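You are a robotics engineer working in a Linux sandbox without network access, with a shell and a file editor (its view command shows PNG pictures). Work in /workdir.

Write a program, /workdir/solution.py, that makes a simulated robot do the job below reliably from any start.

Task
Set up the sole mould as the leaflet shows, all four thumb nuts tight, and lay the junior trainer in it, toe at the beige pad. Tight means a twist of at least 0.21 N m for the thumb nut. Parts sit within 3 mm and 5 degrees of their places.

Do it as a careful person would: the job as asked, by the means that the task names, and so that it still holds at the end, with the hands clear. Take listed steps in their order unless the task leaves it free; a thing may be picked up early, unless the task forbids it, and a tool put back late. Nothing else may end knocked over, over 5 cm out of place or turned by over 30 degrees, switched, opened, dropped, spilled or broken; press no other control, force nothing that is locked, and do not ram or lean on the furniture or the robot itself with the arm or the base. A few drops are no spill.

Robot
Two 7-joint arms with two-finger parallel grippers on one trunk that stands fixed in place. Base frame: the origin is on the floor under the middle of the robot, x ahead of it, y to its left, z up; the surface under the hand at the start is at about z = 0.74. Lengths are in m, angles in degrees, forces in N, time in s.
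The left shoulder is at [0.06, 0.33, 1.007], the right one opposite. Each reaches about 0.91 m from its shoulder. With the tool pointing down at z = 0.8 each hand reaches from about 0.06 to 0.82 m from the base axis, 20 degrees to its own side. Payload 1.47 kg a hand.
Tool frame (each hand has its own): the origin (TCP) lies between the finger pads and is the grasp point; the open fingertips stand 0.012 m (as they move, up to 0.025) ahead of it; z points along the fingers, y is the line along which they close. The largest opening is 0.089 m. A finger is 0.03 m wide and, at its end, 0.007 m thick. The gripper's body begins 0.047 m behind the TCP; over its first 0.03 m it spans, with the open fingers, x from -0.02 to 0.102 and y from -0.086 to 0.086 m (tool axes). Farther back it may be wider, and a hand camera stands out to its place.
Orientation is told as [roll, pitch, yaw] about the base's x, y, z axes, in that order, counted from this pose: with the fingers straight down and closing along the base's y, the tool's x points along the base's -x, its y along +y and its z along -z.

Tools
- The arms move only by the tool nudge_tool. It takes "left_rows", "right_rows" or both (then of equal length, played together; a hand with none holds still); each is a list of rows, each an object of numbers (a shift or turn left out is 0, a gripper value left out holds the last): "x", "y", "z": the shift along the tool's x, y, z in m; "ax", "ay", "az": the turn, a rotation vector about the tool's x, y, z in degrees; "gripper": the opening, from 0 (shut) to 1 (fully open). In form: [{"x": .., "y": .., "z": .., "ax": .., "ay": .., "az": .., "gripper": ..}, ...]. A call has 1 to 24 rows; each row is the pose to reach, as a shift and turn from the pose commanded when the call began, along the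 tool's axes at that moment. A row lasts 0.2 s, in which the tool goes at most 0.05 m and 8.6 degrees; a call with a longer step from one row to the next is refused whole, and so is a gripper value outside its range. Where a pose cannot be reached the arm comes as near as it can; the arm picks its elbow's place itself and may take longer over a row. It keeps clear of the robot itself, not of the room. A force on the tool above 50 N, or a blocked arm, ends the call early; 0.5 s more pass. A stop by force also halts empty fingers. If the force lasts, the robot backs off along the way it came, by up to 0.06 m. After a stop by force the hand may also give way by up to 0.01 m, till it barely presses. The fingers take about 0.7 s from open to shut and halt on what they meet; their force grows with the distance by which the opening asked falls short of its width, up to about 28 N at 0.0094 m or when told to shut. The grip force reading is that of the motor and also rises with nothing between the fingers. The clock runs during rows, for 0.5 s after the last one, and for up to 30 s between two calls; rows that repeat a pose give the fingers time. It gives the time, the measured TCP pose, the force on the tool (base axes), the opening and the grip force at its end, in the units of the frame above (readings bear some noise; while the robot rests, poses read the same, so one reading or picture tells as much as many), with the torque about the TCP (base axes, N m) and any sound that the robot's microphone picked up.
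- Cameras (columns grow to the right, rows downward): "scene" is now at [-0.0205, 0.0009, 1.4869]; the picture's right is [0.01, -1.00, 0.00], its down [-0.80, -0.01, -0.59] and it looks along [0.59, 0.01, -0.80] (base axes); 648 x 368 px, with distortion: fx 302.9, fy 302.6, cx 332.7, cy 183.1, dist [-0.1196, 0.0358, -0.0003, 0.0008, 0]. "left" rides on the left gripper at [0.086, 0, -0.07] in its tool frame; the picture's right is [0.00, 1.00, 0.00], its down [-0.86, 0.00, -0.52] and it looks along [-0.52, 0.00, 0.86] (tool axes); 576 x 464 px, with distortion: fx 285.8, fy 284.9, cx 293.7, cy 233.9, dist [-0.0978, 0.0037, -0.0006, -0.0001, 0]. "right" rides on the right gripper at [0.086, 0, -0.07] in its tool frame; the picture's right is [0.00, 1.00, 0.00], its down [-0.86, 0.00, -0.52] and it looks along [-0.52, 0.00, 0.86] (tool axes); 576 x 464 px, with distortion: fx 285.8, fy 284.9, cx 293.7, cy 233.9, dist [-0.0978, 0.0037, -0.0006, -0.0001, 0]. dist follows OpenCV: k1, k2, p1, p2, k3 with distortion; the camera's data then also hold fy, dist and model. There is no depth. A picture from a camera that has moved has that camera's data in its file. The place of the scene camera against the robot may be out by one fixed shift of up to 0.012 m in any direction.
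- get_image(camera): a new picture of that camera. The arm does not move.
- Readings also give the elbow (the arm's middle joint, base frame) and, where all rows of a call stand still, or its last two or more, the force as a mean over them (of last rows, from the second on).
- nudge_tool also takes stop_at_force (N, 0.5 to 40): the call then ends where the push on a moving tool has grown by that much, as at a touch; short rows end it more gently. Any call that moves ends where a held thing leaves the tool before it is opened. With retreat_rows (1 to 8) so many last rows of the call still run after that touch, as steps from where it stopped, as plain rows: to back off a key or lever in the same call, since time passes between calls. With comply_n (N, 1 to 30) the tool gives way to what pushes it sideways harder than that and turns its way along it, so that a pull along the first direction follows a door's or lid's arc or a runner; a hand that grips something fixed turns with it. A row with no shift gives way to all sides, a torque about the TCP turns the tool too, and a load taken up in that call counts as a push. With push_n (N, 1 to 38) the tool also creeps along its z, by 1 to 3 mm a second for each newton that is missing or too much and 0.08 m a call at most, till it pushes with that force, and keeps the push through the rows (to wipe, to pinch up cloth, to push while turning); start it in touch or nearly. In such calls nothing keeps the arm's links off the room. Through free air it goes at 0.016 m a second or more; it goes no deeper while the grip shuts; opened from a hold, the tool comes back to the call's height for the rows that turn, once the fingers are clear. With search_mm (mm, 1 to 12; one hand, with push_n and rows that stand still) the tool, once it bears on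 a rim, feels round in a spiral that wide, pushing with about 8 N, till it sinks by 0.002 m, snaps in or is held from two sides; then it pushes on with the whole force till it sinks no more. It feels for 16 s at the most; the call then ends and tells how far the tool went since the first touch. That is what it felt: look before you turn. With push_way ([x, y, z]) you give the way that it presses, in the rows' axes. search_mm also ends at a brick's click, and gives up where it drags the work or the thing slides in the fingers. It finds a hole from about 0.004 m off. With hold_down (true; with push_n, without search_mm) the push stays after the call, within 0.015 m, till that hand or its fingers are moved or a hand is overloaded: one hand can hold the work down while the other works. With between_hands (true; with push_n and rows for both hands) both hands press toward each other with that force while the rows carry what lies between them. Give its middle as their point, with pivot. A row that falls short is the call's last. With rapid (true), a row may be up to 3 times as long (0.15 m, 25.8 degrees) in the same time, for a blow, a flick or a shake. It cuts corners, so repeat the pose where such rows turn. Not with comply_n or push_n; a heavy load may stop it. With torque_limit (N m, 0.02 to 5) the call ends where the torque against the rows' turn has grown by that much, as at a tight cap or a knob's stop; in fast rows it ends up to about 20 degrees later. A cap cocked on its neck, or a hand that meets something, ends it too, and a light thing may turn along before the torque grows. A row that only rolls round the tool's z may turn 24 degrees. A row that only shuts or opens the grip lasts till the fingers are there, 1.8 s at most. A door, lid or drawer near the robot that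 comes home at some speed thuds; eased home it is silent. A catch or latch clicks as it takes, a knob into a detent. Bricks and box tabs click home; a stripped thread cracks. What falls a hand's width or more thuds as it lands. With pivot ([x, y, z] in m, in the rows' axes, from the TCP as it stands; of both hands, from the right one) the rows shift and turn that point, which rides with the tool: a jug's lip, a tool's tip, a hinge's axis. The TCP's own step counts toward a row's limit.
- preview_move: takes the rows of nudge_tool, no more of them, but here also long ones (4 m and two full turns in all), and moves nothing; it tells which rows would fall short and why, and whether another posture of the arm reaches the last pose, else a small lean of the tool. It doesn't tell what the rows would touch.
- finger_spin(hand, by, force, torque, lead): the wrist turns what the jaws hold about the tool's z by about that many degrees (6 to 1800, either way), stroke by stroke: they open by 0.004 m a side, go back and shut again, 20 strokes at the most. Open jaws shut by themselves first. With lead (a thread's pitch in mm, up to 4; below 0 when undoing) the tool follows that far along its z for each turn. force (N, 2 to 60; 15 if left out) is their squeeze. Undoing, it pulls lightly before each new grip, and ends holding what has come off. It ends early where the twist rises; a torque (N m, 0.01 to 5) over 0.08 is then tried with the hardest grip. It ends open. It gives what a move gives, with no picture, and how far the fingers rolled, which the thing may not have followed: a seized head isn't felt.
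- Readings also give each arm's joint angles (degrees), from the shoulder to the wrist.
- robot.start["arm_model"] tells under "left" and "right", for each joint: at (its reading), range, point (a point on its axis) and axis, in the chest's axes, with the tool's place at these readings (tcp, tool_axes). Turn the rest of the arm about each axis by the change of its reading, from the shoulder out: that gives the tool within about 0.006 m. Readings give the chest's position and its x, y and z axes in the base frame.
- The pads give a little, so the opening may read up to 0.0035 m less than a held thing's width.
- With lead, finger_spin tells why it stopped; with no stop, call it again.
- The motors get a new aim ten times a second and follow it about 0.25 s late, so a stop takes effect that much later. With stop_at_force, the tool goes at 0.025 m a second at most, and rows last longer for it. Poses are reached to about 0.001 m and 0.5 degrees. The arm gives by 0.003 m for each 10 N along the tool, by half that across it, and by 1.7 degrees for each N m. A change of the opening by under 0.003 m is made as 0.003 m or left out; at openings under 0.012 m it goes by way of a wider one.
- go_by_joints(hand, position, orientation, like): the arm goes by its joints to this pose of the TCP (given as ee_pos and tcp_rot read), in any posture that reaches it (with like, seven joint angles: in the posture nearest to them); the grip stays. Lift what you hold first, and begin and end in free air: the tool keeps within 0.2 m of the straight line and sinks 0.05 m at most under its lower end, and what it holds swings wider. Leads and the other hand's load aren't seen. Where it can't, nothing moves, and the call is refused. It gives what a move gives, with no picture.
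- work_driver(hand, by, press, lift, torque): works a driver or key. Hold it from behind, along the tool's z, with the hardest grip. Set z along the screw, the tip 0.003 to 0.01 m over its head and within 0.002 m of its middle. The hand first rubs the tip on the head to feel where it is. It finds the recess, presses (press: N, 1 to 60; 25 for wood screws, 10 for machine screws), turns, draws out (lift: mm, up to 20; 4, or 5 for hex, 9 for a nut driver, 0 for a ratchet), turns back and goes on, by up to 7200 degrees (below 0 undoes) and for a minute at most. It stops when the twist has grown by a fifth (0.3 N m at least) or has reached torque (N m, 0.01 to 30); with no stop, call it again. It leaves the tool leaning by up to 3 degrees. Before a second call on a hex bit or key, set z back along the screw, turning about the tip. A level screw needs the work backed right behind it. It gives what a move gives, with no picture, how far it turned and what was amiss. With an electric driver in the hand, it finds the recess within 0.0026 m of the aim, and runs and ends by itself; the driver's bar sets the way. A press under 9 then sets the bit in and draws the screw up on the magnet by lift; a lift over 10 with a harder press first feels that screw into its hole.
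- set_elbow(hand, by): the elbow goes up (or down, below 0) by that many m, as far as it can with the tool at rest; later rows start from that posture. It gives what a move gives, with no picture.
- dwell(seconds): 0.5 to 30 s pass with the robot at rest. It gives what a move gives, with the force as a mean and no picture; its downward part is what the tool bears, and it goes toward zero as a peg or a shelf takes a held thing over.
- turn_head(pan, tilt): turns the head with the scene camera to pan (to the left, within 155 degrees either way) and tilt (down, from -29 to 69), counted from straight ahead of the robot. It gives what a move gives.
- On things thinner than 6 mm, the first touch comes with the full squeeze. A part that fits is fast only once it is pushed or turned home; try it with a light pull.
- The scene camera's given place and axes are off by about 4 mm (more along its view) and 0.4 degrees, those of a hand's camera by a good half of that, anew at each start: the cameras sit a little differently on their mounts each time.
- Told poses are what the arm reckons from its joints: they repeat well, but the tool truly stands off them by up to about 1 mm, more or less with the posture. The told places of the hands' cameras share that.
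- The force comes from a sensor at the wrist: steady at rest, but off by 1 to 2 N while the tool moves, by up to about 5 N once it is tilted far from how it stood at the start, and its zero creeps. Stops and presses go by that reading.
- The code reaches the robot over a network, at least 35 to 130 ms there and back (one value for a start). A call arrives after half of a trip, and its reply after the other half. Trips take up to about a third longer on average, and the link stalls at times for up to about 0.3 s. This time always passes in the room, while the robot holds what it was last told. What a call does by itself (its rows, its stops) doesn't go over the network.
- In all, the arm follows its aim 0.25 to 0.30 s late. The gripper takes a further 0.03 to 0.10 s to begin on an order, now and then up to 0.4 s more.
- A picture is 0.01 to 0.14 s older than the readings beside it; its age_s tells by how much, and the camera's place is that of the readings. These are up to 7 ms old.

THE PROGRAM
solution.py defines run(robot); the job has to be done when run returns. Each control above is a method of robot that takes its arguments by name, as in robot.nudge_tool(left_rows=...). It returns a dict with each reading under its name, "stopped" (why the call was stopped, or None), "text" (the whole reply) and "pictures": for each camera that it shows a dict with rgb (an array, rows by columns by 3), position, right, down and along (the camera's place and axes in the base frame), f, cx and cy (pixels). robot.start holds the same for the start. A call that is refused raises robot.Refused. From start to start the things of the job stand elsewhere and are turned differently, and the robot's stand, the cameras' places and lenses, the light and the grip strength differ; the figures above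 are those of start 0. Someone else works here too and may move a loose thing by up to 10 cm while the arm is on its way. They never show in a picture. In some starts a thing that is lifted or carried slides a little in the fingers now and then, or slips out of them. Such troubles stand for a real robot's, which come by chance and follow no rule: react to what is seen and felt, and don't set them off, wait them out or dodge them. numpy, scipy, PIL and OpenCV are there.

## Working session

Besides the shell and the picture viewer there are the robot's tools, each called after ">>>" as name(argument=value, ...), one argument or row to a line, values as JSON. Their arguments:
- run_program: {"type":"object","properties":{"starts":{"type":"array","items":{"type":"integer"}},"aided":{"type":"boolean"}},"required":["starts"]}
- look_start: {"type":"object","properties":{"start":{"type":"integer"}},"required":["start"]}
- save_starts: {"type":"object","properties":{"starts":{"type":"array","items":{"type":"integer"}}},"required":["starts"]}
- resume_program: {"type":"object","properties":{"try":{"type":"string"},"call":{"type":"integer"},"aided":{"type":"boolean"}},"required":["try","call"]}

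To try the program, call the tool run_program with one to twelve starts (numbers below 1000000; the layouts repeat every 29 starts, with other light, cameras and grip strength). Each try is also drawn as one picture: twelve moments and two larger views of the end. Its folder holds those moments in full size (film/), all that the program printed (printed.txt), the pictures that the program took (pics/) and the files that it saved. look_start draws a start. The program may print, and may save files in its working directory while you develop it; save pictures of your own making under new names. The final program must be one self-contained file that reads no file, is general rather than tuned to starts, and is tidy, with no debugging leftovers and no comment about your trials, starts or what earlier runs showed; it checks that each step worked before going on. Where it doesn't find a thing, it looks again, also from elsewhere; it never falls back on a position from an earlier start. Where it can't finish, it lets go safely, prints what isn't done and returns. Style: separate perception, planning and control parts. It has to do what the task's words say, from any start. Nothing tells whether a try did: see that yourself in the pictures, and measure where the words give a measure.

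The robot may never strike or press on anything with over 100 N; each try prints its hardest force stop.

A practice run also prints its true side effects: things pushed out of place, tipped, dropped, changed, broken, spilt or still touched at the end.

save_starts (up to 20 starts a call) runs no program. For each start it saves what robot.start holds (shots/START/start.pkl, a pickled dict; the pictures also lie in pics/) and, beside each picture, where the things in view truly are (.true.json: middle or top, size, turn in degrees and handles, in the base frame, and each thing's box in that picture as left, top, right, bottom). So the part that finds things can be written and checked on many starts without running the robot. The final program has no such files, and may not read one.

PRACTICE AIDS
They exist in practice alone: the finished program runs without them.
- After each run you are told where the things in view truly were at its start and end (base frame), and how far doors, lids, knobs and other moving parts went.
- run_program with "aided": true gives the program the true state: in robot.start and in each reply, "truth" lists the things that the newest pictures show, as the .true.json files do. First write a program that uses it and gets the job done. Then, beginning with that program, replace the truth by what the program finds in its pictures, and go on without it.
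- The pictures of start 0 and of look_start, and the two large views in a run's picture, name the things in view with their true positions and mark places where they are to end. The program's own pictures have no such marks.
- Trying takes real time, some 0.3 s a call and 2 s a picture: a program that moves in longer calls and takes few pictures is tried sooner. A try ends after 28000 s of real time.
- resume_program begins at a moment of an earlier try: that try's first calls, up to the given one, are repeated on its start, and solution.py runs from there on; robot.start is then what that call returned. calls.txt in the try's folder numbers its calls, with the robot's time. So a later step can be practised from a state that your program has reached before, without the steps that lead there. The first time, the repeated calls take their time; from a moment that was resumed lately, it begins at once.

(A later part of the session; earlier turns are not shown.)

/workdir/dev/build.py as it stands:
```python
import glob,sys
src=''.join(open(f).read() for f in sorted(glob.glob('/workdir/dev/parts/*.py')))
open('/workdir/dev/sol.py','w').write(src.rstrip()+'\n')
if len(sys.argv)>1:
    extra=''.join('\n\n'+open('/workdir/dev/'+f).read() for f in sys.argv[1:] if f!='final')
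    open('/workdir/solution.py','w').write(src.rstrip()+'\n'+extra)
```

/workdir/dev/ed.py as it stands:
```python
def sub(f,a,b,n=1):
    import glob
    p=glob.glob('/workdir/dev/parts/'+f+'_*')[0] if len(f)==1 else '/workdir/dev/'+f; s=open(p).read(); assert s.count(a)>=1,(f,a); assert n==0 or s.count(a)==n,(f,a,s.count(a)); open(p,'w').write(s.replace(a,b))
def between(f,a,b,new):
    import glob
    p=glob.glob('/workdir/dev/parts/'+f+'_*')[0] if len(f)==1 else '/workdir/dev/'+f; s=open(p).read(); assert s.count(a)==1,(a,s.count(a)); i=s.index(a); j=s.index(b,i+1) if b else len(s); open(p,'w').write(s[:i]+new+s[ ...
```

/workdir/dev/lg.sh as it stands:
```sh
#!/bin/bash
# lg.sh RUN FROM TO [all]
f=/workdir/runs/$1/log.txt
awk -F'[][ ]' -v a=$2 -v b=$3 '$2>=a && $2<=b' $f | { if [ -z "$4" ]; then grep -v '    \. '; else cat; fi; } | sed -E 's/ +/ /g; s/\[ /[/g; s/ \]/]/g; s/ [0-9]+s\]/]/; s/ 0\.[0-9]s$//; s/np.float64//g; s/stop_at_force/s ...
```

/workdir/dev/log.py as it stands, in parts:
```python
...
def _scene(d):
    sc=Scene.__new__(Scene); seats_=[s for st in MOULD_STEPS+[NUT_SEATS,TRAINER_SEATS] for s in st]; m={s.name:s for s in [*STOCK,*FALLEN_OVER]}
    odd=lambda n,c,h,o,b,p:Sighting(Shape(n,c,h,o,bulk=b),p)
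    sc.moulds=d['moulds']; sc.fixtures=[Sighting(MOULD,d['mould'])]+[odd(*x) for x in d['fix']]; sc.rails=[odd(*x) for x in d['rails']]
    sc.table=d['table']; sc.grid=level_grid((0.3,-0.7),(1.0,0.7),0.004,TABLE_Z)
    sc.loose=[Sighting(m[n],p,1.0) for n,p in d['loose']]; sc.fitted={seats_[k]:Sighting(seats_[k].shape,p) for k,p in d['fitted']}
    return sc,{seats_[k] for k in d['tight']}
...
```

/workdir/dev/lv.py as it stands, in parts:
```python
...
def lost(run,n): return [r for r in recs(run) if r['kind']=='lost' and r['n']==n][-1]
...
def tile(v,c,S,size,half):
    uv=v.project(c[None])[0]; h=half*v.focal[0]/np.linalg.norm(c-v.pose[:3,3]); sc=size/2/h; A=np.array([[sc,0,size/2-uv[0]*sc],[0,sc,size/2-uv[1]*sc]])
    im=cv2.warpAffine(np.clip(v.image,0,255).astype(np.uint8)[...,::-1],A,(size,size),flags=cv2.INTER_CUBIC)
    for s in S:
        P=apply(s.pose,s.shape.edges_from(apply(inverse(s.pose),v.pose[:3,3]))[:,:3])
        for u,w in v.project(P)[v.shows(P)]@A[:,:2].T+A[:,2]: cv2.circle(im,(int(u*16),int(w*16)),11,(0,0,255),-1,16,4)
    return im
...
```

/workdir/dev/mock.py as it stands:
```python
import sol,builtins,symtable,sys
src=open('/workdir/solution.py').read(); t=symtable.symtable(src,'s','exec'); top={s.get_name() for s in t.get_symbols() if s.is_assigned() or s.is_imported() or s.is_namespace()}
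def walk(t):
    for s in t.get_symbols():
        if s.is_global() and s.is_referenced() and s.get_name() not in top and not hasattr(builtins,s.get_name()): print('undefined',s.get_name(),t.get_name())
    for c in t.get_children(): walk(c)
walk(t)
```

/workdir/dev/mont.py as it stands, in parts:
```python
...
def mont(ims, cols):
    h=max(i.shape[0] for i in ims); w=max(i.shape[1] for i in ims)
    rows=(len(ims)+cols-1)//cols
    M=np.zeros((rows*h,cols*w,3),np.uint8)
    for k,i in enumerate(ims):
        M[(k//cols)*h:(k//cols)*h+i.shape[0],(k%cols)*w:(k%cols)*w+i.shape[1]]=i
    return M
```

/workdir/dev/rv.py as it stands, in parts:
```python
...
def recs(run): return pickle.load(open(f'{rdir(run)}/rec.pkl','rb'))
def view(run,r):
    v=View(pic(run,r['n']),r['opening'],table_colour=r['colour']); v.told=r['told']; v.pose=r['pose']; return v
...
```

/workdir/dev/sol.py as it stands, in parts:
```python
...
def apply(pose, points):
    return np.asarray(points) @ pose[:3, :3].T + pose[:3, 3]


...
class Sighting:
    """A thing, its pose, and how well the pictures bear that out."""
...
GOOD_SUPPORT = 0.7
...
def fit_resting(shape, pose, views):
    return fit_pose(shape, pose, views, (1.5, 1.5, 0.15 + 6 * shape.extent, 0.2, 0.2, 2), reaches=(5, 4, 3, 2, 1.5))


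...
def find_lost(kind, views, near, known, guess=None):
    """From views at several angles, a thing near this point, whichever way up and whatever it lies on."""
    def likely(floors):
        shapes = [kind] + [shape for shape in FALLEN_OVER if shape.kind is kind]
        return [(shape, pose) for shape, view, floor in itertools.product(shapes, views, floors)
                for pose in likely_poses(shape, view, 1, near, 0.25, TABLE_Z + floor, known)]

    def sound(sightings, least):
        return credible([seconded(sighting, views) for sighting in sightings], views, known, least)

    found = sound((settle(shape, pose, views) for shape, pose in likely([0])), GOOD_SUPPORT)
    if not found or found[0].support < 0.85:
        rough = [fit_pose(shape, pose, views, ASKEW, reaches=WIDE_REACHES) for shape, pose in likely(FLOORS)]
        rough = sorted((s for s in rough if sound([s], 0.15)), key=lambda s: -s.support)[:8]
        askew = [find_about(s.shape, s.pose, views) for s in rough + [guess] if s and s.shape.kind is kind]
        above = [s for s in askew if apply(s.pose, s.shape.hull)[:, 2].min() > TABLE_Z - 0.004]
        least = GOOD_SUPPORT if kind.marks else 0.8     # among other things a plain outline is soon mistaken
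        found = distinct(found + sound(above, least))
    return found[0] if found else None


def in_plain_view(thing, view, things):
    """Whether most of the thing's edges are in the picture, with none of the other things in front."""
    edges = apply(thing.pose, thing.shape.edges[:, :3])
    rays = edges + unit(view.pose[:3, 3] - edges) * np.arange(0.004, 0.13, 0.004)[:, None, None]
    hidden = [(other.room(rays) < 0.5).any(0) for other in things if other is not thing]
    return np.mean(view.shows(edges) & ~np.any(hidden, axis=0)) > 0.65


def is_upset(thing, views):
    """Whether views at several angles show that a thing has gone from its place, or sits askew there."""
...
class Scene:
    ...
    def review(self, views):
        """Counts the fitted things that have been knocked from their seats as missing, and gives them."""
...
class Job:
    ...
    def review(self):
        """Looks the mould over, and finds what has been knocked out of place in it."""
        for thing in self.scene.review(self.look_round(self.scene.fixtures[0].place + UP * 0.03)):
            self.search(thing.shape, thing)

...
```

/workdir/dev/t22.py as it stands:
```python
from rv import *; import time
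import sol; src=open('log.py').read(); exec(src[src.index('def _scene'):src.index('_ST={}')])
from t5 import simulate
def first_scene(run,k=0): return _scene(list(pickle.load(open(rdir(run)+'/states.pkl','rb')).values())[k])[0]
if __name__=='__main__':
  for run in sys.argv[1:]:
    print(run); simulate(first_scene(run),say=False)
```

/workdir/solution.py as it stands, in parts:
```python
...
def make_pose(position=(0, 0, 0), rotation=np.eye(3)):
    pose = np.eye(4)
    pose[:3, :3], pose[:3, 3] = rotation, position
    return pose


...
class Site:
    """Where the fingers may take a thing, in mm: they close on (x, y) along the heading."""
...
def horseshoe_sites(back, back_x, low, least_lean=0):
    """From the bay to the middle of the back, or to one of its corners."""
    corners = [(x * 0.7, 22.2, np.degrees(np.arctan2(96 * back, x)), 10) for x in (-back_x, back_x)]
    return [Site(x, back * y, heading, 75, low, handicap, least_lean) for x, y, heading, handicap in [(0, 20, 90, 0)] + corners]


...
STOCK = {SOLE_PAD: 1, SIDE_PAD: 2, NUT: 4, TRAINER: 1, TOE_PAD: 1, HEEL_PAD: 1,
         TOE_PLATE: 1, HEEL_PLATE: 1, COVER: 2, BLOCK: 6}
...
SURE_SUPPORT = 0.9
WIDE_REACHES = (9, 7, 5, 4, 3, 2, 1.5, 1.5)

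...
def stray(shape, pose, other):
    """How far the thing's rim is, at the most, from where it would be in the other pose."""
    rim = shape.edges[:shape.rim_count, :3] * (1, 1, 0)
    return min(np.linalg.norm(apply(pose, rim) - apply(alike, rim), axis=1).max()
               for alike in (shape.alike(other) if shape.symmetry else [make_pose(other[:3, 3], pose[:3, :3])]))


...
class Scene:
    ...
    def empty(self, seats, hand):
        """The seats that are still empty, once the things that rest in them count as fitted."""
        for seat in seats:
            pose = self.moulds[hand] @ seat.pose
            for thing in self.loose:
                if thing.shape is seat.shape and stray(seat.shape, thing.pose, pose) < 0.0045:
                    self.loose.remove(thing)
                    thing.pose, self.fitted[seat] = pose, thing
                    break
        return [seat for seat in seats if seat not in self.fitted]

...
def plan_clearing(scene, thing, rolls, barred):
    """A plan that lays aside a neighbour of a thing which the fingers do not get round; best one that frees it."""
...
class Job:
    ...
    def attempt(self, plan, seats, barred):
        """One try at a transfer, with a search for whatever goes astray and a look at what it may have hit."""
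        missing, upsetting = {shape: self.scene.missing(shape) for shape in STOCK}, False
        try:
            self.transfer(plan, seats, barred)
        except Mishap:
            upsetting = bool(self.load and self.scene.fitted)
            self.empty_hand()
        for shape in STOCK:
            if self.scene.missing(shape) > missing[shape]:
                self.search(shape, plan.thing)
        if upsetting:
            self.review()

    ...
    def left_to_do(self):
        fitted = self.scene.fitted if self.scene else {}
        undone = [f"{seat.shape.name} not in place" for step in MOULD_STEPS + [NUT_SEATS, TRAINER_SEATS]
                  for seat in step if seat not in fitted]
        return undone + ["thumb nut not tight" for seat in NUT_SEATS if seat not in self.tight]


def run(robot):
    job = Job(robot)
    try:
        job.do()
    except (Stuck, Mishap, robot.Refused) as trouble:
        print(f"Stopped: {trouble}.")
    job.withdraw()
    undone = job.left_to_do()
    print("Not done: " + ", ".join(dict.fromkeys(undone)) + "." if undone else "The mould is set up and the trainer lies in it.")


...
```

```bash
cd /workdir/dev; W=230 ./lg.sh 026_start143 186 235 all; W=200 ./lg.sh 026_start142 245 350
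```

```text
[186] . r 4 [556.5 -9.8 852.5] F [0.3, 0.0, -0.3] T [-0.01, 0.05, 0.0] w 0.0363 0.0 j [20 30 15 96 -9 55 39] 
[187] rest slotted cover sup 0.96 shown 1.00 d [0.73 0.4 -0.16] [0.01 -0.03 0.17] goal vs truth [0.07 -0.9 0.45] -0.1 tilt 0
[187] PLAN slotted cover right at [-0. 4.] lean -16 skew 0 cost 1.4 open +15 [770.31 -183.11 740.01] yaw 176.7 tilt 0.0 -> [555.84 -171.9 782.05] yaw -90.1 tilt 0.0
[188] . r 18 [769.1 -204.6 859.3] F [0.3, 0.2, -0.1] T [-0.04, 0.06, 0.01] w 0.0444 0.0 j [5 60 0 44 16 74 95] 
[189] check slotted cover d [-0.6 0.14 -0.32] [-0.01 -0. 0.07] sup 0.99 vs truth [0.71 -0.96 0.18] -0.3 tilt 0
[190] . r 6 [769.7 -188.2 802.7] F [0.3, 0.3, 0.0] T [-0.05, 0.05, 0.01] w 0.0444 0.1 j [6 64 1 47 16 67 94] 
[191] check slotted cover d [0.18 0.1 0.01] [0.01 -0. -0.02] sup 0.99 vs truth [0.9 -0.87 0.19] -0.3 tilt 0
[192] . r 1 [769.7 -188.6 801.9] F [0.3, 0.5, -0.2] T [-0.07, 0.06, 0.02] w 0.0444 0.1 j [6 64 1 47 16 67 94] 
[193] . r 9 {'saf': 4.5} [769. -187.4 774.] F [0.0, 0.1, 1.0] T [-0.05, 0.1, 0.03] w 0.0449 0.3 j [7 66 1 47 16 65 93] STOP stopped in row 9 (right hand): force
[194] . r 1 [769. -187.4 774.] F [0.0, 0.3, 0.5] T [-0.07, 0.06, 0.02] w 0.0449 0.1 j [7 66 1 47 17 64 93] 
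[195] . r 3 [769.8 -187.8 801.9] F [0.3, 0.4, -0.1] T [-0.08, 0.06, 0.01] w 0.0444 0.1 j [6 64 1 48 17 66 94] 
[195] MISHAP the fingers did not close on the slotted cover
[195] PLAN slotted cover right at [-0. -4.] lean -16 skew 0 cost 1.4 open +15 [769.9 -182.87 739.69] yaw 176.7 tilt 0.0 -> [555.84 -171.9 782.05] yaw 89.9 tilt 0.0
[196] . r 6 [769. -203.6 858.8] F [0.1, 0.4, 0.1] T [-0.07, 0.04, 0.01] w 0.0444 0.0 j [5 60 0 44 16 73 94] 
[197] check slotted cover d [-0.24 0.02 -0.09] [-0.02 0. 0.01] sup 1.00 vs truth [0.66 -0.85 0.1] -0.3 tilt 0
[198] . r 6 [769.8 -186.9 802.3] F [0.4, 0.3, 0.0] T [-0.07, 0.09, 0.02] w 0.0405 0.0 j [7 64 0 47 17 67 94] 
[199] check slotted cover d [0.36 -0.08 0.02] [0.01 -0. 0.] sup 0.99 vs truth [1.02 -0.93 0.12] -0.3 tilt 0
[200] . r 1 [769.2 -187.7 801.] F [-0.1, 0.5, -0.2] T [-0.07, 0.02, 0.0] w 0.0455 0.2 j [6 64 0 47 17 67 94] 
[201] . r 9 {'saf': 4.5} [769.8 -187.4 773.8] F [-0.1, 0.3, 0.2] T [-0.05, 0.01, 0.01] w 0.0455 0.6 j [6 66 1 47 17 65 93] STOP stopped in row 9 (right hand): force
[202] . r 1 [770. -187.4 773.9] F [0.2, 0.3, 0.0] T [-0.06, 0.06, 0.02] w 0.0455 0.3 j [6 66 1 47 17 64 93] 
[203] . r 3 [769. -187.8 800.8] F [0.4, 0.5, -0.1] T [-0.1, 0.08, 0.01] w 0.0455 0.1 j [7 64 0 48 17 67 94] 
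[203] MISHAP the fingers did not close on the slotted cover
[203] PLAN slotted cover right at [0. 4.] lean 16 skew 0 cost 1.8 open +15 [770.02 -182.93 739.62] yaw 176.7 tilt 0.0 -> [555.84 -171.9 782.05] yaw 89.9 tilt 0.0
[204] . r 24 [768.5 -202.8 856.6] F [0.2, 0.7, 0.0] T [-0.12, 0.05, 0.01] w 0.0455 0.0 j [-5 62 25 45 -6 72 -63] 
[205] . r 4 [769.7 -204.2 859.] F [0.2, 0.5, 0.1] T [-0.08, 0.06, 0.01] w 0.0455 0.1 j [-5 63 27 43 -8 74 -77] 
[206] check slotted cover d [0.11 -0.32 0.18] [0. 0. -0.04] sup 1.00 vs truth [1.13 -1.26 0.29] -0.3 tilt 0
[207] . r 6 [770.2 -187.2 803.] F [0.2, 0.6, 0.0] T [-0.09, 0.04, 0.01] w 0.0455 0.1 j [-4 66 26 47 -9 67 -77] 
[208] check slotted cover d [-0.08 0.14 -0.18] [0. 0. 0.] sup 1.00 vs truth [1.05 -1.12 0.11] -0.3 tilt 0
[209] . r 1 [770.3 -187.4 801.6] F [0.3, 0.5, -0.1] T [-0.08, 0.07, 0.02] w 0.0455 0.1 j [-4 67 26 47 -9 66 -77] 
[210] . r 9 {'saf': 4.5} [769.7 -187.6 773.8] F [0.2, 0.2, 0.7] T [-0.07, 0.11, 0.03] w 0.0455 0.1 j [-4 69 26 47 -9 64 -78] STOP stopped in row 9 (right hand): force
[211] . r 1 [769.8 -187.6 773.8] F [0.0, 0.4, 0.5] T [-0.1, 0.05, 0.02] w 0.0455 0.3 j [-4 69 26 48 -9 64 -78] 
[212] . r 3 [769.1 -187.5 802.1] F [0.2, 0.3, -0.1] T [-0.04, 0.06, 0.01] w 0.0455 0.0 j [-4 66 26 48 -8 66 -77] 
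[212] MISHAP the fingers did not close on the slotted cover
[212] PLAN slotted cover right at [0. -4.] lean 16 skew 0 cost 1.3 open +15 [770.05 -183.12 739.61] yaw 176.7 tilt 0.0 -> [555.84 -171.9 782.05] yaw -90.1 tilt 0.0
[213] . r 6 [768.9 -203.6 858.9] F [0.3, 0.5, 0.1] T [-0.09, 0.06, 0.02] w 0.0455 0.1 j [-5 62 26 45 -8 72 -78] 
[214] check slotted cover d [0.02 -0.17 -0.04] [0.01 -0. -0.03] sup 1.00 vs truth [1.07 -1.29 0.07] -0.3 tilt 0
[215] . r 6 [770. -188.5 802.3] F [0.1, 0.5, 0.0] T [-0.08, 0.04, 0.01] w 0.0455 0.0 j [-4 66 26 48 -8 66 -77] 
[216] check slotted cover d [0.1 -0.04 -0.02] [-0.01 0. 0.] sup 1.00 vs truth [1.17 -1.33 0.05] -0.3 tilt 0
[217] . r 1 [769.7 -188.6 800.9] F [0.2, 0.5, 0.1] T [-0.08, 0.05, 0.01] w 0.0455 0.0 j [-4 66 26 48 -8 66 -77] 
[218] . r 9 {'saf': 4.5} [769.6 -188.1 773.8] F [-0.1, 0.3, 0.9] T [-0.09, 0.08, 0.02] w 0.0455 0.1 j [-4 68 25 48 -8 64 -78] STOP stopped in row 9 (right hand): force
[219] . r 1 [769.8 -188.1 773.8] F [-0.1, 0.4, 0.6] T [-0.1, 0.05, 0.02] w 0.0455 0.5 j [-4 68 25 48 -8 63 -78] 
[220] . r 3 [769.9 -187.1 801.5] F [0.1, 0.6, -0.2] T [-0.09, 0.03, 0.0] w 0.0455 0.1 j [-4 67 25 46 -8 67 -77] 
[220] MISHAP the fingers did not close on the slotted cover
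[220] PLAN slotted cover right at [-0. 3.] lean -24 skew 0 cost 2.4 open +15 [770.17 -183.33 739.55] yaw 176.7 tilt 0.0 -> [555.84 -171.9 782.05] yaw -90.1 tilt 0.0
[221] . r 24 [768.4 -208.1 852.6] F [0.0, 0.9, 0.2] T [-0.12, 0.03, 0.01] w 0.0455 0.1 j [1 59 4 49 20 71 68] 
[222] . r 5 [769.3 -210.6 856.6] F [0.0, 0.9, -0.1] T [-0.13, 0.03, 0.01] w 0.0455 0.0 j [2 59 2 48 24 72 88] 
[223] check slotted cover d [-0.48 0.66 0.02] [-0.01 -0. 0.09] sup 1.00 vs truth [0.69 -0.67 0.07] -0.2 tilt 0
[224] . r 6 [769.6 -185.3 801.1] F [-0.1, 0.7, 0.3] T [-0.13, 0.01, -0.01] w 0.0405 0.1 j [4 64 2 50 24 66 88] 
[225] check slotted cover d [-0.01 -0.26 -0.22] [0.01 -0. -0.01] sup 1.00 vs truth [0.67 -0.93 -0.15] -0.3 tilt 0
[226] . r 1 [769.4 -185.5 801.8] F [0.0, 0.6, -0.3] T [-0.07, 0.03, 0.0] w 0.0405 0.1 j [4 64 2 50 24 66 88] 
[227] . r 8 {'saf': 4.5} [769.5 -185.9 769.9] F [0.3, 0.6, -0.1] T [-0.11, 0.02, 0.01] w 0.0405 0.2 j [4 66 2 50 24 63 87] 
[228] . r 1 [769.5 -185.8 770.1] F [0.2, 1.0, 0.5] T [-0.11, 0.04, 0.01] w 0.0299 27.2 j [4 66 2 50 24 63 87] 
[229] . r 4 [769.4 -185.8 810.2] F [0.0, 0.6, -2.1] T [-0.12, 0.04, 0.01] w 0.0299 27.0 j [4 63 2 49 24 67 88] 
[230] . r 18 [558.5 -171.7 834.3] F [-0.3, -0.2, -3.0] T [0.01, -0.01, -0.02] w 0.0299 26.9 j [6 38 11 86 0 80 17] 
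[231] held slotted cover sup 0.98 shown 0.84 [-0.02 0.] d(tool) [0.15 0.15 -0.26] [0.06 -0.07 0.13] vs truth [-0.08 -0.88 -0.78] -0.4 tilt 0
[232] . r 1 [558.5 -171.9 830.4] F [-0.3, -0.4, -3.0] T [0.04, -0.02, -0.03] w 0.0299 27.0 j [6 38 11 86 0 80 17] 
[233] . r 7 {'saf': 4.5} [558.2 -171.4 812.5] F [-0.6, -0.1, -2.9] T [0.0, -0.07, -0.01] w 0.0299 27.0 j [7 39 11 87 0 78 17] 
[233] lower from [0.14 -0.2 17.77] [-0.05 -0.13 0.08] to -0.1 of 11.0 [-0.16 0.3 -0.13] [-0.05 -0.13 0.08]
[234] held slotted cover sup 0.97 shown 0.84 [0.01 0.] d(tool) [0.12 0.05 -0.31] [0.02 -0.14 0.02] vs truth [0.66 -0.5 -0.53] 0.1 tilt 0
[235] . r 1 [558.2 -171.5 812.5] F [-0.4, -0.1, -0.6] T [0.0, -0.02, -0.01] w 0.0363 0.1 j [7 39 11 87 0 78 17] 
[247] held grey heel pad sup 0.98 shown 0.64 [0.06 9.65] d(tool) [-0.5 -0.17 -0.02] [-0.03 -0.15 0.18] vs truth [-0.52 -0.27 -0.53] -0.4 tilt 0
[249] lower from [0.11 -0.09 69.55] [0.01 -0.34 -0.24] to -0.7 of 62.5 [-0.53 0.29 -0.67] [0.11 -0.04 -0.24]
[250] held grey heel pad sup 0.88 shown 0.64 [0.22 -1.97] d(tool) [-1.43 -0.38 -0.12] [0.04 -0.65 0.25] vs truth [0.23 1.06 -1.65] -0.3 tilt 0
[253] rest grey heel pad sup 0.84 shown 0.84 d [-0.56 -0.16 0.06] [-0.01 -0.01 -0.15] goal vs truth [0.59 0.06 -0.08] -0.0 tilt 0
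[253] PLAN toe clamp plate left at [-33. 21.] lean -24 skew 0 cost 12.9 open +15 [611.65 338. 753.04] yaw -176.6 tilt 15.6 -> [484. 220. 740.] yaw -120.0 tilt 0.0 RELAY 1.3s
[255] check toe clamp plate d [-0.56 -0.65 -0.04] [0.24 -0.13 -0.29] sup 0.94 vs truth [-0.88 -1.46 -1.12] 0.1 tilt 16
[255] MISHAP there is no room for that grip
[255] PLAN toe clamp plate left at [0. 24.] lean 0 skew 0 cost 23.0 open +15 [611.09 337.35 752.99] yaw -176.9 tilt 15.8 -> [484. 220. 740.] yaw -120.0 tilt 0.0 RELAY 1.1s
[257] check toe clamp plate d [0.29 0.3 -0.03] [-0.31 -0.27 0.08] sup 0.94 vs truth [-0.6 -1.15 -1.14] 0.1 tilt 16
[259] check toe clamp plate d [0.02 0.09 0.59] [0.24 0.13 -0.09] sup 0.98 vs truth [-0.57 -1.07 -0.55] 0.1 tilt 16
[264] held toe clamp plate sup 0.97 shown 0.72 [-0.08 0.] d(tool) [0.34 -0.15 0.07] [-0.01 0.03 0.1] vs truth [0.2 -0.6 0.42] 0.0 tilt 16
[269] rest toe clamp plate sup 1.00 shown 0.87 d [-0.04 0.23 -0.3] [-0.07 -0.04 0.05] goal vs truth [0. -1. 0.] 0.0 tilt 0
[269] PLAN toe clamp plate right at [2. 24.] lean 24 skew 0 cost 1.7 open +15 [483.96 220.23 739.7] yaw -120.0 tilt 0.1 -> [675.6 9.26 800.06] yaw -90.1 tilt 0.1
[272] check toe clamp plate d [-0.24 0.3 0.04] [0.08 0.03 -0.09] sup 1.00 vs truth [-0.28 -0.48 -0.26] -0.0 tilt 0
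[274] check toe clamp plate d [0.18 0.15 0.34] [-0.03 -0.01 0.04] sup 0.99 vs truth [-0.1 -0.33 0.08] -0.0 tilt 0
[278] MISHAP the toe clamp plate did not come up
[289] LOST? toe clamp plate toe clamp plate [483.24 218.86 739.12] yaw -120.4 tilt 0.2 sup 100 vs truth [0.23 -1.14 -0.88] -0.4 tilt 0 2.8s
[296] REVIEW [] 7.3s
[296] PLAN toe clamp plate right at [2. 24.] lean 24 skew 0 cost 1.7 open +15 [483.24 218.86 739.12] yaw -120.4 tilt 0.2 -> [675.6 9.26 800.06] yaw -90.1 tilt 0.1
[299] check toe clamp plate d [-0.3 0.58 0.71] [0.06 0.15 -0.04] sup 1.00 vs truth [-0.06 -0.56 -0.17] -0.4 tilt 0
[301] check toe clamp plate d [-0.35 0.03 0.07] [-0.02 -0.01 0.05] sup 0.99 vs truth [-0.41 -0.52 -0.1] -0.4 tilt 0
[307] held toe clamp plate SLID sup 0.91 shown 0.68 [0.08 0.83] d(tool) [-1.72 -0.43 3.03] [0.09 -3.7 -0.4] vs truth [0.25 -0.56 0.53] -0.7 tilt 4
[309] held toe clamp plate sup 0.90 shown 0.68 [0.09 0.83] d(tool) [0.03 -0.45 0.01] [-0.06 -0.06 -0.01] vs truth [-0.53 -0.71 1.09] -0.2 tilt 3
[311] lower from [-0.12 0.22 27.23] [-0.2 -0.2 -0.08] to 7.3 of 20.5 [2.41 -1.1 7.26] [0.01 0.06 0.66]
[312] MISHAP the toe clamp plate has slipped
[323] LOST? toe clamp plate not found near [678.17 8.13 740.] 22.8s
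[330] LOST? toe clamp plate toe clamp plate [675.33 8.69 799.73] yaw -90.0 tilt 0.1 sup 82 vs truth [0.33 -1.3 -0.27] 0.0 tilt 0 20.5s
[337] REVIEW [] 4.3s
[337] PLAN heel clamp plate left at [-0. -23.] lean 0 skew 0 cost 0.6 open +15 [424.42 369.9 751.18] yaw -68.9 tilt 0.1 -> [433.58 9.08 799.42] yaw -90.0 tilt 0.1
[340] check heel clamp plate d [0.26 -0.87 0.5] [-0.21 0.33 0.15] sup 0.97 vs truth [-0.3 -0.97 -0.32] 0.2 tilt 0
[342] check heel clamp plate d [-0.04 0.32 0.33] [0.07 -0.33 -0.06] sup 0.99 vs truth [-0.36 -0.65 0.] 0.2 tilt 0
[348] held heel clamp plate sup 0.97 shown 0.71 [0.02 0.] d(tool) [0.29 0.17 0.06] [0.01 0.03 -0.16] vs truth [-0.63 -0.3 0.06] 0.2 tilt 0
[350] lower from [0.57 0.55 28.] [0. -0.17 0.2] to 0.7 of 21.0 [0.43 0.25 0.66] [0. -0.07 0.2]
```

```bash
cd /workdir/dev; ./py dbg.py 026_start142:323 026_start142:330; SZ=300 C=3 ./py lv.py 026_start142:323,330;  W=200 ./lg.sh 026_start142 305 324 all
```

```text
026_start142 323 [0.68 0.01 0.74] {((675, 10, 803), -90.0, 0)}
  toe clamp plate 23
      [675.   9. 800.] -90 0 0.82 0.79 -> [675.   9. 803.] -90 0 0.82 ['0.76/1.0', '0.92/1.0', '0.79/1.0'] True
      [ 804. -118.  822.] 179 1 0.26 0.00 -> [ 803. -118.  825.] 178 2 0.25 ['0.30/0.9', '0.07/0.3', '0.38/0.4'] True
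      [851. 110. 803.] 90 2 0.24 0.23 -> [856. 110. 791.] 90 12 0.28 ['0.26/1.0', '0.40/0.8', '0.22/0.9'] True
026_start142 330 [0.76 0.   0.74] {((675, 10, 803), -90.0, 0)}
  toe clamp plate 19
      [675.   9. 800.] -90 0 0.82 0.82 -> [675.   9. 803.] -90 0 0.82 ['0.87/1.0', '0.78/1.0', '0.82/1.0'] True
      [ 806. -113.  821.] -180 2 0.25 0.22 -> [ 806. -113.  824.] -180 2 0.24 ['0.33/0.9', '0.02/0.3', '0.20/0.6'] True
      [673.  19. 818.] -92 5 0.24 0.12 -> [674.  18. 819.] -93 8 0.29 ['0.12/1.0', '0.22/1.0', '0.54/1.0'] True
[305] . r 4 [502.4 205.2 804.7] F [-0.3, -0.3, -4.3] T [0.03, -0.11, -0.04] w 0.0533 27.5 j [54 41 -4 94 16 21 -22] 
[306] . r 12 [700. 8.7 853.8] F [-0.1, 0.1, -3.9] T [-0.01, -0.07, -0.02] w 0.0524 25.6 j [16 53 10 62 17 58 -77] 
[307] held toe clamp plate SLID sup 0.91 shown 0.68 [0.08 0.83] d(tool) [-1.72 -0.43 3.03] [0.09 -3.7 -0.4] vs truth [0.25 -0.56 0.53] -0.7 tilt 4
[308] . r 5 [700.6 6.6 857.3] F [-0.3, -0.1, -3.9] T [0.01, -0.1, -0.05] w 0.0524 26.0 j [14 52 12 65 20 55 -79] 
[309] held toe clamp plate sup 0.90 shown 0.68 [0.09 0.83] d(tool) [0.03 -0.45 0.01] [-0.06 -0.06 -0.01] vs truth [-0.53 -0.71 1.09] -0.2 tilt 3
[310] . r 1 [700.6 6.8 857.5] F [-0.2, -0.4, -3.8] T [0.05, -0.09, -0.04] w 0.0524 25.0 j [14 52 12 65 20 55 -79] 
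[311] . r 10 {'saf': 4.5} [703.3 5.7 837.4] F [-0.4, 0.1, -0.6] T [0.01, -0.06, -0.04] w 0.0 14.9 j [15 54 10 64 22 55 -82] STOP stopped in row 10 (right hand): the held thing left the tool; the comma
[311] lower from [-0.12 0.22 27.23] [-0.2 -0.2 -0.08] to 7.3 of 20.5 [2.41 -1.1 7.26] [0.01 0.06 0.66]
[312] MISHAP the toe clamp plate has slipped
[313] . r 1 [703.5 5.5 837.8] F [-0.4, 0.0, -0.2] T [0.01, -0.06, -0.06] w 0.0 15.3 j [15 54 10 64 22 55 -82] 
[314] . r 1 [703.5 5.5 837.8] F [-0.4, 0.0, -0.2] T [0.0, -0.06, -0.06] w 0.0592 0.0 j [15 54 10 64 22 55 -82] 
[315] . r 4 [703.8 5.7 882.8] F [-0.2, -0.1, -0.6] T [0.04, -0.04, -0.04] w 0.0592 0.1 j [15 51 10 62 21 60 -79] 
[316] . r 23 [508.3 -559.4 1029.9] F [-0.1, 0.1, -0.2] T [-0.03, -0.02, 0.0] w 0.0592 0.1 j [-7 5 -21 101 2 74 -1] 
[317] . l 24 [644.7 66.9 953.] F [0.1, -0.4, 0.3] T [0.04, -0.02, 0.0] w 0.0887 0.1 j [25 38 -3 66 5 78 -107] 
[318] . l 5 [662. -0.9 937.5] F [0.1, -0.2, 0.0] T [0.02, -0.01, 0.0] w 0.0887 0.1 j [27 57 1 35 3 90 -120] 
[320] . l 21 [693.7 1. 936.8] F [-0.1, -0.2, 0.1] T [0.01, -0.03, 0.0] w 0.0887 0.0 j [32 58 -14 35 12 83 -3] 
[322] . l 21 [676.1 27.1 937.3] F [0.1, -0.2, 0.3] T [0.01, 0.01, 0.0] w 0.0887 0.1 j [37 59 -29 36 21 91 113] 
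[323] LOST? toe clamp plate not found near [678.17 8.13 740.] 22.8s
[324] . l 24 [674.8 24.9 937.1] F [0.2, -0.3, 0.2] T [0.04, 0.01, 0.01] w 0.0887 0.0 j [29 56 -8 38 8 89 -47] 
```

View /workdir/tmp/a.png

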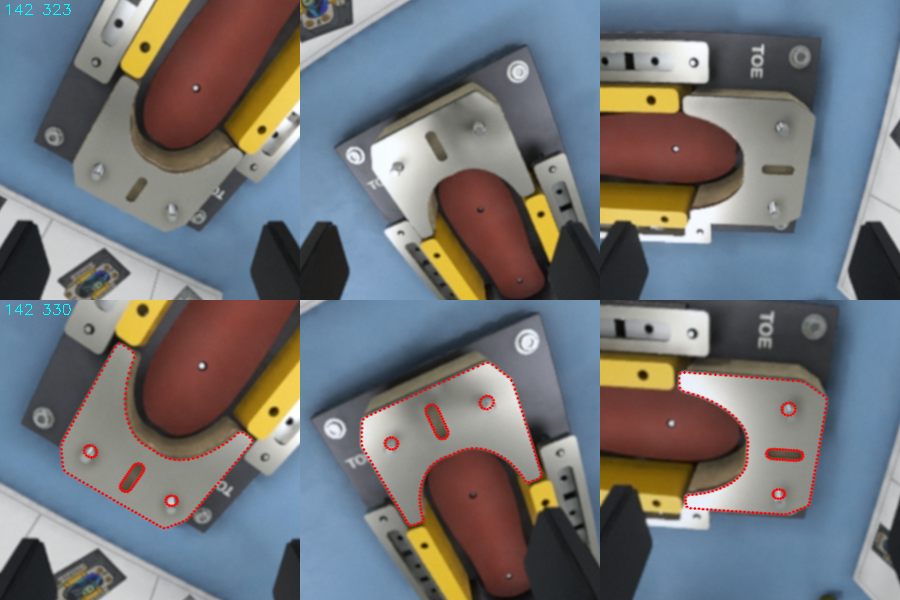

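```bash
cd /workdir/dev; cat > /tmp/e7.py <<'E'
from ed import *
sub('c','least = GOOD_SUPPORT if kind.marks else 0.8 ','least = GOOD_SUPPORT if kind.symmetry == 1 else 0.8 ')
E
./py /tmp/e7.py; python3 build.py; cat > t50.py <<'E'
from lv import *; from t22 import _scene
import sol
for run in sys.argv[1:]:
    try: R=[r for r in recs(run) if r['kind'] in ('lost','review')]
    except Exception as e: continue
    seen=set()
    for r in R:
        sc=_scene(r['state'])[0]
        if r['n'] in seen or not sc.fitted or ('near' in r and np.linalg.norm((r['near']-sc.fixtures[0].place)[:2])>0.16): continue
        seen.add(r['n'])
        if r.get('got'): sc.loose.append(Sighting(SH[r['got'][0]],r['got'][1]))
        V=[view(run,v) for v in r['views']]; out=[]
        for seat,t in sc.fitted.items():
            plain=[v for v in V if in_plain_view(t,v,sc.things)]
            if len(plain)>1:
                s=fit_resting(t.shape,t.pose,plain).support; u=is_upset(t,plain)
                T=[x for v in r['views'] for x in v['truth'] or [] if x['name'].endswith(t.shape.name)]
                d=min((np.linalg.norm(apply(t.pose,t.shape.middle)-x['centre']) for x in T),default=-1)
                if s<0.6 or u or d>0.003: out.append('%s %.2f %s d%.0f'%(t.shape.name,s,'UPSET' if u else '',d*1000))
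        print(run,r['n'],r['kind'],len(sc.fitted),out,flush=True)
E
(timeout 550 ./py t50.py $(ls ../runs | grep -E '^02[34]') > /tmp/o1 2>&1 &  timeout 550 ./py t50.py $(ls ../runs | grep -E '^02[56]') > /tmp/o2 2>&1; wait); cat /tmp/o1 /tmp/o2 | cut -c1-200
```

```text
023_start0 138 lost 2 []
023_start0 177 lost 3 []
023_start0 193 lost 3 []
023_start0 213 lost 3 ['wall block 0.06 UPSET d2']
023_start0 230 lost 3 ['wall block 0.13 UPSET d2']
023_start0 303 lost 3 []
023_start0 314 lost 3 []
023_start0 327 lost 3 []
023_start0 336 lost 3 []
023_start0 347 lost 3 []
023_start0 358 lost 3 []
023_start0 369 lost 3 []
023_start0 380 lost 3 []
023_start0 393 lost 3 []
023_start0 402 lost 3 []
023_start0 411 lost 3 []
023_start0 424 lost 3 []
023_start0 433 lost 3 []
023_start0 444 lost 3 []
023_start2 104 lost 1 []
023_start2 177 lost 3 []
023_start2 216 lost 4 []
023_start2 253 lost 5 []
023_start2 291 lost 6 []
023_start2 299 lost 6 []
023_start2 345 lost 7 []
023_start2 385 lost 7 []
023_start6 102 lost 1 []
023_start6 141 lost 2 []
023_start6 188 lost 3 []
023_start6 228 lost 4 []
023_start6 249 lost 4 []
023_start6 267 lost 4 []
023_start6 287 lost 4 ['wall block 0.13 UPSET d1']
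023_start6 294 lost 4 ['wall block 0.01 UPSET d1']
023_start6 322 lost 4 ['wall block 0.00 UPSET d1']
023_start6 360 lost 5 ['wall block 0.00 UPSET d1']
023_start9 95 lost 1 []
023_start9 136 lost 2 []
023_start9 180 lost 3 []
023_start9 219 lost 4 []
023_start9 259 lost 4 []
023_start9 293 lost 4 []
023_start9 329 lost 4 []
023_start9 364 lost 4 []
023_start9 381 lost 4 []
023_start9 456 lost 5 []
023_start9 494 lost 6 []
024_start10 263 lost 9 []
024_start11 117 lost 3 []
024_start11 228 lost 6 []
024_start11 239 lost 6 []
024_start11 251 lost 6 []
024_start11 266 lost 6 []
024_start11 277 lost 6 []
024_start11 291 lost 6 []
024_start11 302 lost 6 []
024_start11 316 lost 6 ['wall block 0.56  d-1000']
024_start11 325 lost 6 []
024_start11 395 lost 9 []
024_start11 435 lost 10 []
024_start11 566 lost 14 []
024_start11 693 lost 18 ['thumb nut 0.91  d293']
024_start11 700 lost 18 ['thumb nut 0.81  d61']
024_start12 184 lost 7 []
024_start12 222 lost 8 []
024_start12 263 lost 9 []
024_start12 390 lost 15 []
024_start13 108 lost 3 []
024_start13 166 lost 5 []
024_start13 313 lost 8 []
024_start13 456 lost 13 []
024_start18 154 lost 4 []
024_start18 163 lost 4 []
024_start18 173 lost 4 []
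024_start18 273 lost 6 []
024_start19 222 lost 6 []
024_start19 284 lost 7 []
024_start19 335 lost 8 []
024_start19 357 lost 8 []
024_start19 1151 lost 9 []
024_start19 1180 lost 9 []
024_start19 1211 lost 9 []
024_start19 1240 lost 9 []
024_start19 1271 lost 9 []
024_start19 1300 lost 9 []
024_start19 1329 lost 9 []
024_start19 1360 lost 9 []
024_start19 1389 lost 9 []
024_start19 1420 lost 9 []
024_start19 1449 lost 9 []
024_start19 1480 lost 9 []
024_start2 214 lost 5 []
024_start2 227 lost 5 []
024_start2 726 lost 9 []
024_start2 841 lost 15 []
024_start21 93 lost 2 []
024_start21 188 lost 3 []
024_start21 197 lost 3 []
024_start21 454 lost 7 []
024_start21 518 lost 8 []
024_start21 526 lost 8 []
024_start21 534 lost 8 []
024_start21 542 lost 8 []
024_start21 550 lost 8 []
024_start21 558 lost 8 []
024_start21 566 lost 8 []
024_start21 576 lost 8 []
024_start21 584 lost 8 []
024_start21 594 lost 8 []
024_start21 602 lost 8 []
024_start4 229 lost 7 []
024_start4 250 lost 7 []
024_start5 166 lost 4 []
024_start5 183 lost 4 []
024_start5 193 lost 4 []
024_start5 947 lost 8 ['slotted cover 0.40 UPSET d5']
024_start5 1336 lost 14 ['slotted cover 0.56 UPSET d5']
024_start5 1448 lost 16 ['sole pad 0.28 UPSET d1', 'slotted cover 0.64 UPSET d5', 'heel clamp plate 0.59  d1']
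024_start5 1457 lost 16 []
024_start7 254 lost 8 []
024_start8 147 lost 4 []
024_start8 355 lost 10 []
025_start117 669 lost 19 ['sole pad 0.40  d1', 'yellow side pad 0.22 UPSET d1']
025_start117 676 lost 19 ['sole pad 0.35  d1', 'yellow side pad 0.25 UPSET d1', 'thumb nut 0.16 UPSET d1', 'thumb nut 0.94  d74']
025_start117 685 lost 19 ['sole pad 0.33 UPSET d1', 'yellow side pad 0.25 UPSET d1', 'heel clamp plate 0.46  d1', 'thumb nut 0.45  d-1000', 'thumb nut 0.59  d-1000']
025_start117 702 lost 19 ['sole pad 0.30 UPSET d1', 'yellow side pad 0.42 UPSET d1', 'thumb nut 0.23 UPSET d-1000']
025_start125 247 lost 10 []
025_start125 484 lost 18 []
025_start138 312 lost 14 []
026_start139 236 lost 10 []
026_start139 245 review 10 []
026_start139 334 review 15 []
026_start140 328 review 15 []
026_start141 319 review 15 []
026_start142 296 review 13 []
026_start142 323 lost 13 ['beige toe pad 0.47  d0']
026_start142 337 review 13 []
026_start142 360 review 15 []
026_start143 341 review 15 []
026_start144 327 review 15 []
026_start147 178 review 7 []
026_start147 306 review 13 []
026_start147 346 review 15 []
026_start149 302 review 15 []
026_start150 297 review 15 []
026_start151 315 review 15 []
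026_start152 320 review 15 []
026_start167 330 review 15 []
```

```bash
cd /workdir/dev; cat > t51.py <<'E'
from lv import *; from t22 import _scene
ims=[]
for a in sys.argv[1:]:
    run,n=a.split(':'); r=lost(run,int(n)); sc=_scene(r['state'])[0]; V=[view(run,v) for v in r['views']]
    if r.get('got'): sc.loose.append(Sighting(SH[r['got'][0]],r['got'][1]))
    for t in sc.review(V)[:1]: ims+=[tile(v,apply(t.pose,t.shape.middle),[t],220,0.06) for v in V]
cv2.imwrite('/workdir/tmp/a.png',mont(ims,6))
E
./py t51.py 023_start6:360 023_start0:213
```

```text
(no output)
```

View /workdir/tmp/a.png

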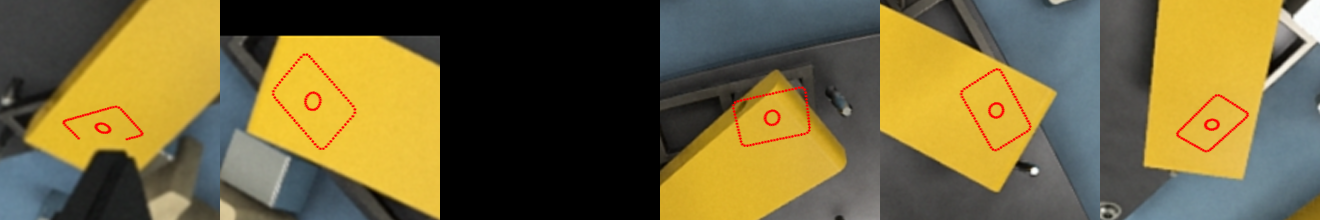

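```bash
cd /workdir/dev; cat > /tmp/e8.py <<'E'
from ed import *
sub('g',"        if upsetting:\n","        if upsetting and not any(map(self.scene.missing, STOCK)):\n")
E
./py /tmp/e8.py; python3 build.py final; python3 mock.py; cat build.py; cat > lint.py <<'E'
import ast,re,collections
s=open('/workdir/solution.py').read(); T=ast.parse(s)
words=collections.Counter(re.findall(r'[A-Za-z_]\w*',s))
for n in ast.walk(T):
    names=[]
    if isinstance(n,(ast.FunctionDef,ast.ClassDef)): names=[n.name]
    elif isinstance(n,ast.Name) and isinstance(n.ctx,ast.Store): names=[n.id]
    elif isinstance(n,ast.Attribute) and isinstance(n.ctx,ast.Store): names=[n.attr]
    elif isinstance(n,ast.alias): names=[n.name]
    for x in names:
        if words[x]<2 and not x.startswith('__'): print('unused',x,n.lineno)
    if isinstance(n,ast.FunctionDef):
        used={m.id for m in ast.walk(n) if isinstance(m,ast.Name) and isinstance(m.ctx,ast.Load)}
        for x in {a.arg for a in n.args.args}|{m.id for m in ast.walk(n) if isinstance(m,ast.Name) and isinstance(m.ctx,ast.Store)}:
            if x not in used and x not in('self','_'): print('unused local',n.name,x)
for i,l in enumerate(s.split('\n'),1):
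    if len(l)>120: print(i,len(l),l.strip())
print(len(s.split('\n')))
E
python3 lint.py
```

```text
import glob,sys
src=''.join(open(f).read() for f in sorted(glob.glob('/workdir/dev/parts/*.py')))
open('/workdir/dev/sol.py','w').write(src.rstrip()+'\n')
if len(sys.argv)>1:
    extra=''.join('\n\n'+open('/workdir/dev/'+f).read() for f in sys.argv[1:] if f!='final')
    open('/workdir/solution.py','w').write(src.rstrip()+'\n'+extra)
unused numpy 15
unused local edges_from aloft
unused local edges_from aloft
262 122 return make_pose(self.middle, np.column_stack([np.cross(ahead, up), ahead, up])) @ make_pose(-self.righted.middle)
342 128 return [Site(x, back * y, heading, 75, low, handicap, least_lean) for x, y, heading, handicap in [(0, 20, 90, 0)] + corners]
356 122 + [(np.array([(x - 2.1, 46), (x + 2.1, 46), (tip, 68)]), 54) for x, tip in ((-19.9, -21.5), (20.6, 20))])
366 121 sites=([Site(0, y, 0, 40, 1.5, abs(y) / 12) for y in (0, -20, 20, -40, 40)] + [Site(0, 65, 0, 40, 1.5, 25)]
376 122 TOE_HOLES + [oblong(0, 26, 8.8, 28, 4.3)], sites=horseshoe_sites(1, 47.3, -1.2, 20), tilts=True, give=3)
1087 123 return about.support > max(resting.support + 0.1, GOOD_SUPPORT) and stray(thing.shape, about.pose, thing.pose) > 0.0045
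1313 121 """All ways to hold a shape: at each site or just by its rim, either way round, leaning about the line of closing."""
1314 122 shallow = [replace(site, low=shape.height - 4, handicap=site.handicap + 30) for site in shape.sites if not shape.soft]
1544 121 return next(filter(None, (plan_clearing(scene, thing, rolls, barred) for thing in loose if thing not in free)), None)
2185 129 print("Not done: " + ", ".join(dict.fromkeys(undone)) + "." if undone else "The mould is set up and the trainer lies in it.")
2186
```

```bash
cd /workdir/dev; cat > /tmp/e9.py <<'E'
from ed import *
sub('b','''        return make_pose(self.middle, np.column_stack([np.cross(ahead, up), ahead, up])) @ make_pose(-self.righted.middle)
''','''        axes = np.column_stack([np.cross(ahead, up), ahead, up])
        return make_pose(self.middle, axes) @ make_pose(-self.righted.middle)
''')
sub('b','''    return [Site(x, back * y, heading, 75, low, handicap, least_lean) for x, y, heading, handicap in [(0, 20, 90, 0)] + corners]
''','''    return [Site(x, back * y, heading, 75, low, handicap, least_lean)
            for x, y, heading, handicap in [(0, 20, 90, 0)] + corners]
''')
sub('b','''54) for x, tip in ((-19.9''','''54)
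                    for x, tip in ((-19.9''')
sub('b','''-40, 40)] + [Site(0, 65, 0, 40, 1.5, 25)]
''','''-40, 40)]
                     + [Site(0, 65, 0, 40, 1.5, 25)]
''')
sub('b','''4.3)], sites=horseshoe_sites(1, 47.3, -1.2, 20), tilts=True, give=3)''','''4.3)],
                  sites=horseshoe_sites(1, 47.3, -1.2, 20), tilts=True, give=3)''')
sub('c','''    return about.support > max(resting.support + 0.1, GOOD_SUPPORT) and stray(thing.shape, about.pose, thing.pose) > 0.0045
''','''    better = about.support > max(resting.support + 0.1, GOOD_SUPPORT)
    return better and stray(thing.shape, about.pose, thing.pose) > SEAT_PLAY
''')
sub('c','''stray(seat.shape, thing.pose, pose) < 0.0045:''','''stray(seat.shape, thing.pose, pose) < SEAT_PLAY:''')
sub('c','''WIDE_REACHES = (''','''SEAT_PLAY = 0.0045      # no part of a seated thing seems farther than this from its place
WIDE_REACHES = (''')
sub('e','''    """All ways to hold a shape: at each site or just by its rim, either way round, leaning about the line of closing."""
    shallow = [replace(site, low=shape.height - 4, handicap=site.handicap + 30) for site in shape.sites if not shape.soft]
''','''    """All ways to hold a shape: at each site or just by its rim, either way round, upright or leaning."""
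    shallow = [replace(site, low=shape.height - 4, handicap=site.handicap + 30)
               for site in shape.sites if not shape.soft]
''')
sub('e','''    return next(filter(None, (plan_clearing(scene, thing, rolls, barred) for thing in loose if thing not in free)), None)
''','''    clearings = (plan_clearing(scene, thing, rolls, barred) for thing in loose if thing not in free)
    return next(filter(None, clearings), None)
''')
sub('g','''    undone = job.left_to_do()
    print("Not done: " + ", ".join(dict.fromkeys(undone)) + "." if undone else "The mould is set up and the trainer lies in it.")
''','''    if undone := job.left_to_do():
        print("Not done: " + ", ".join(dict.fromkeys(undone)) + ".")
    else:
        print("The mould is set up and the trainer lies in it.")
''')
E
./py /tmp/e9.py; python3 build.py final; python3 mock.py; python3 lint.py; cp -r parts parts_027; grep -n "truth\|open(" ../solution.py | head
```

```text
unused numpy 15
unused local edges_from aloft
unused local edges_from aloft
2197
```

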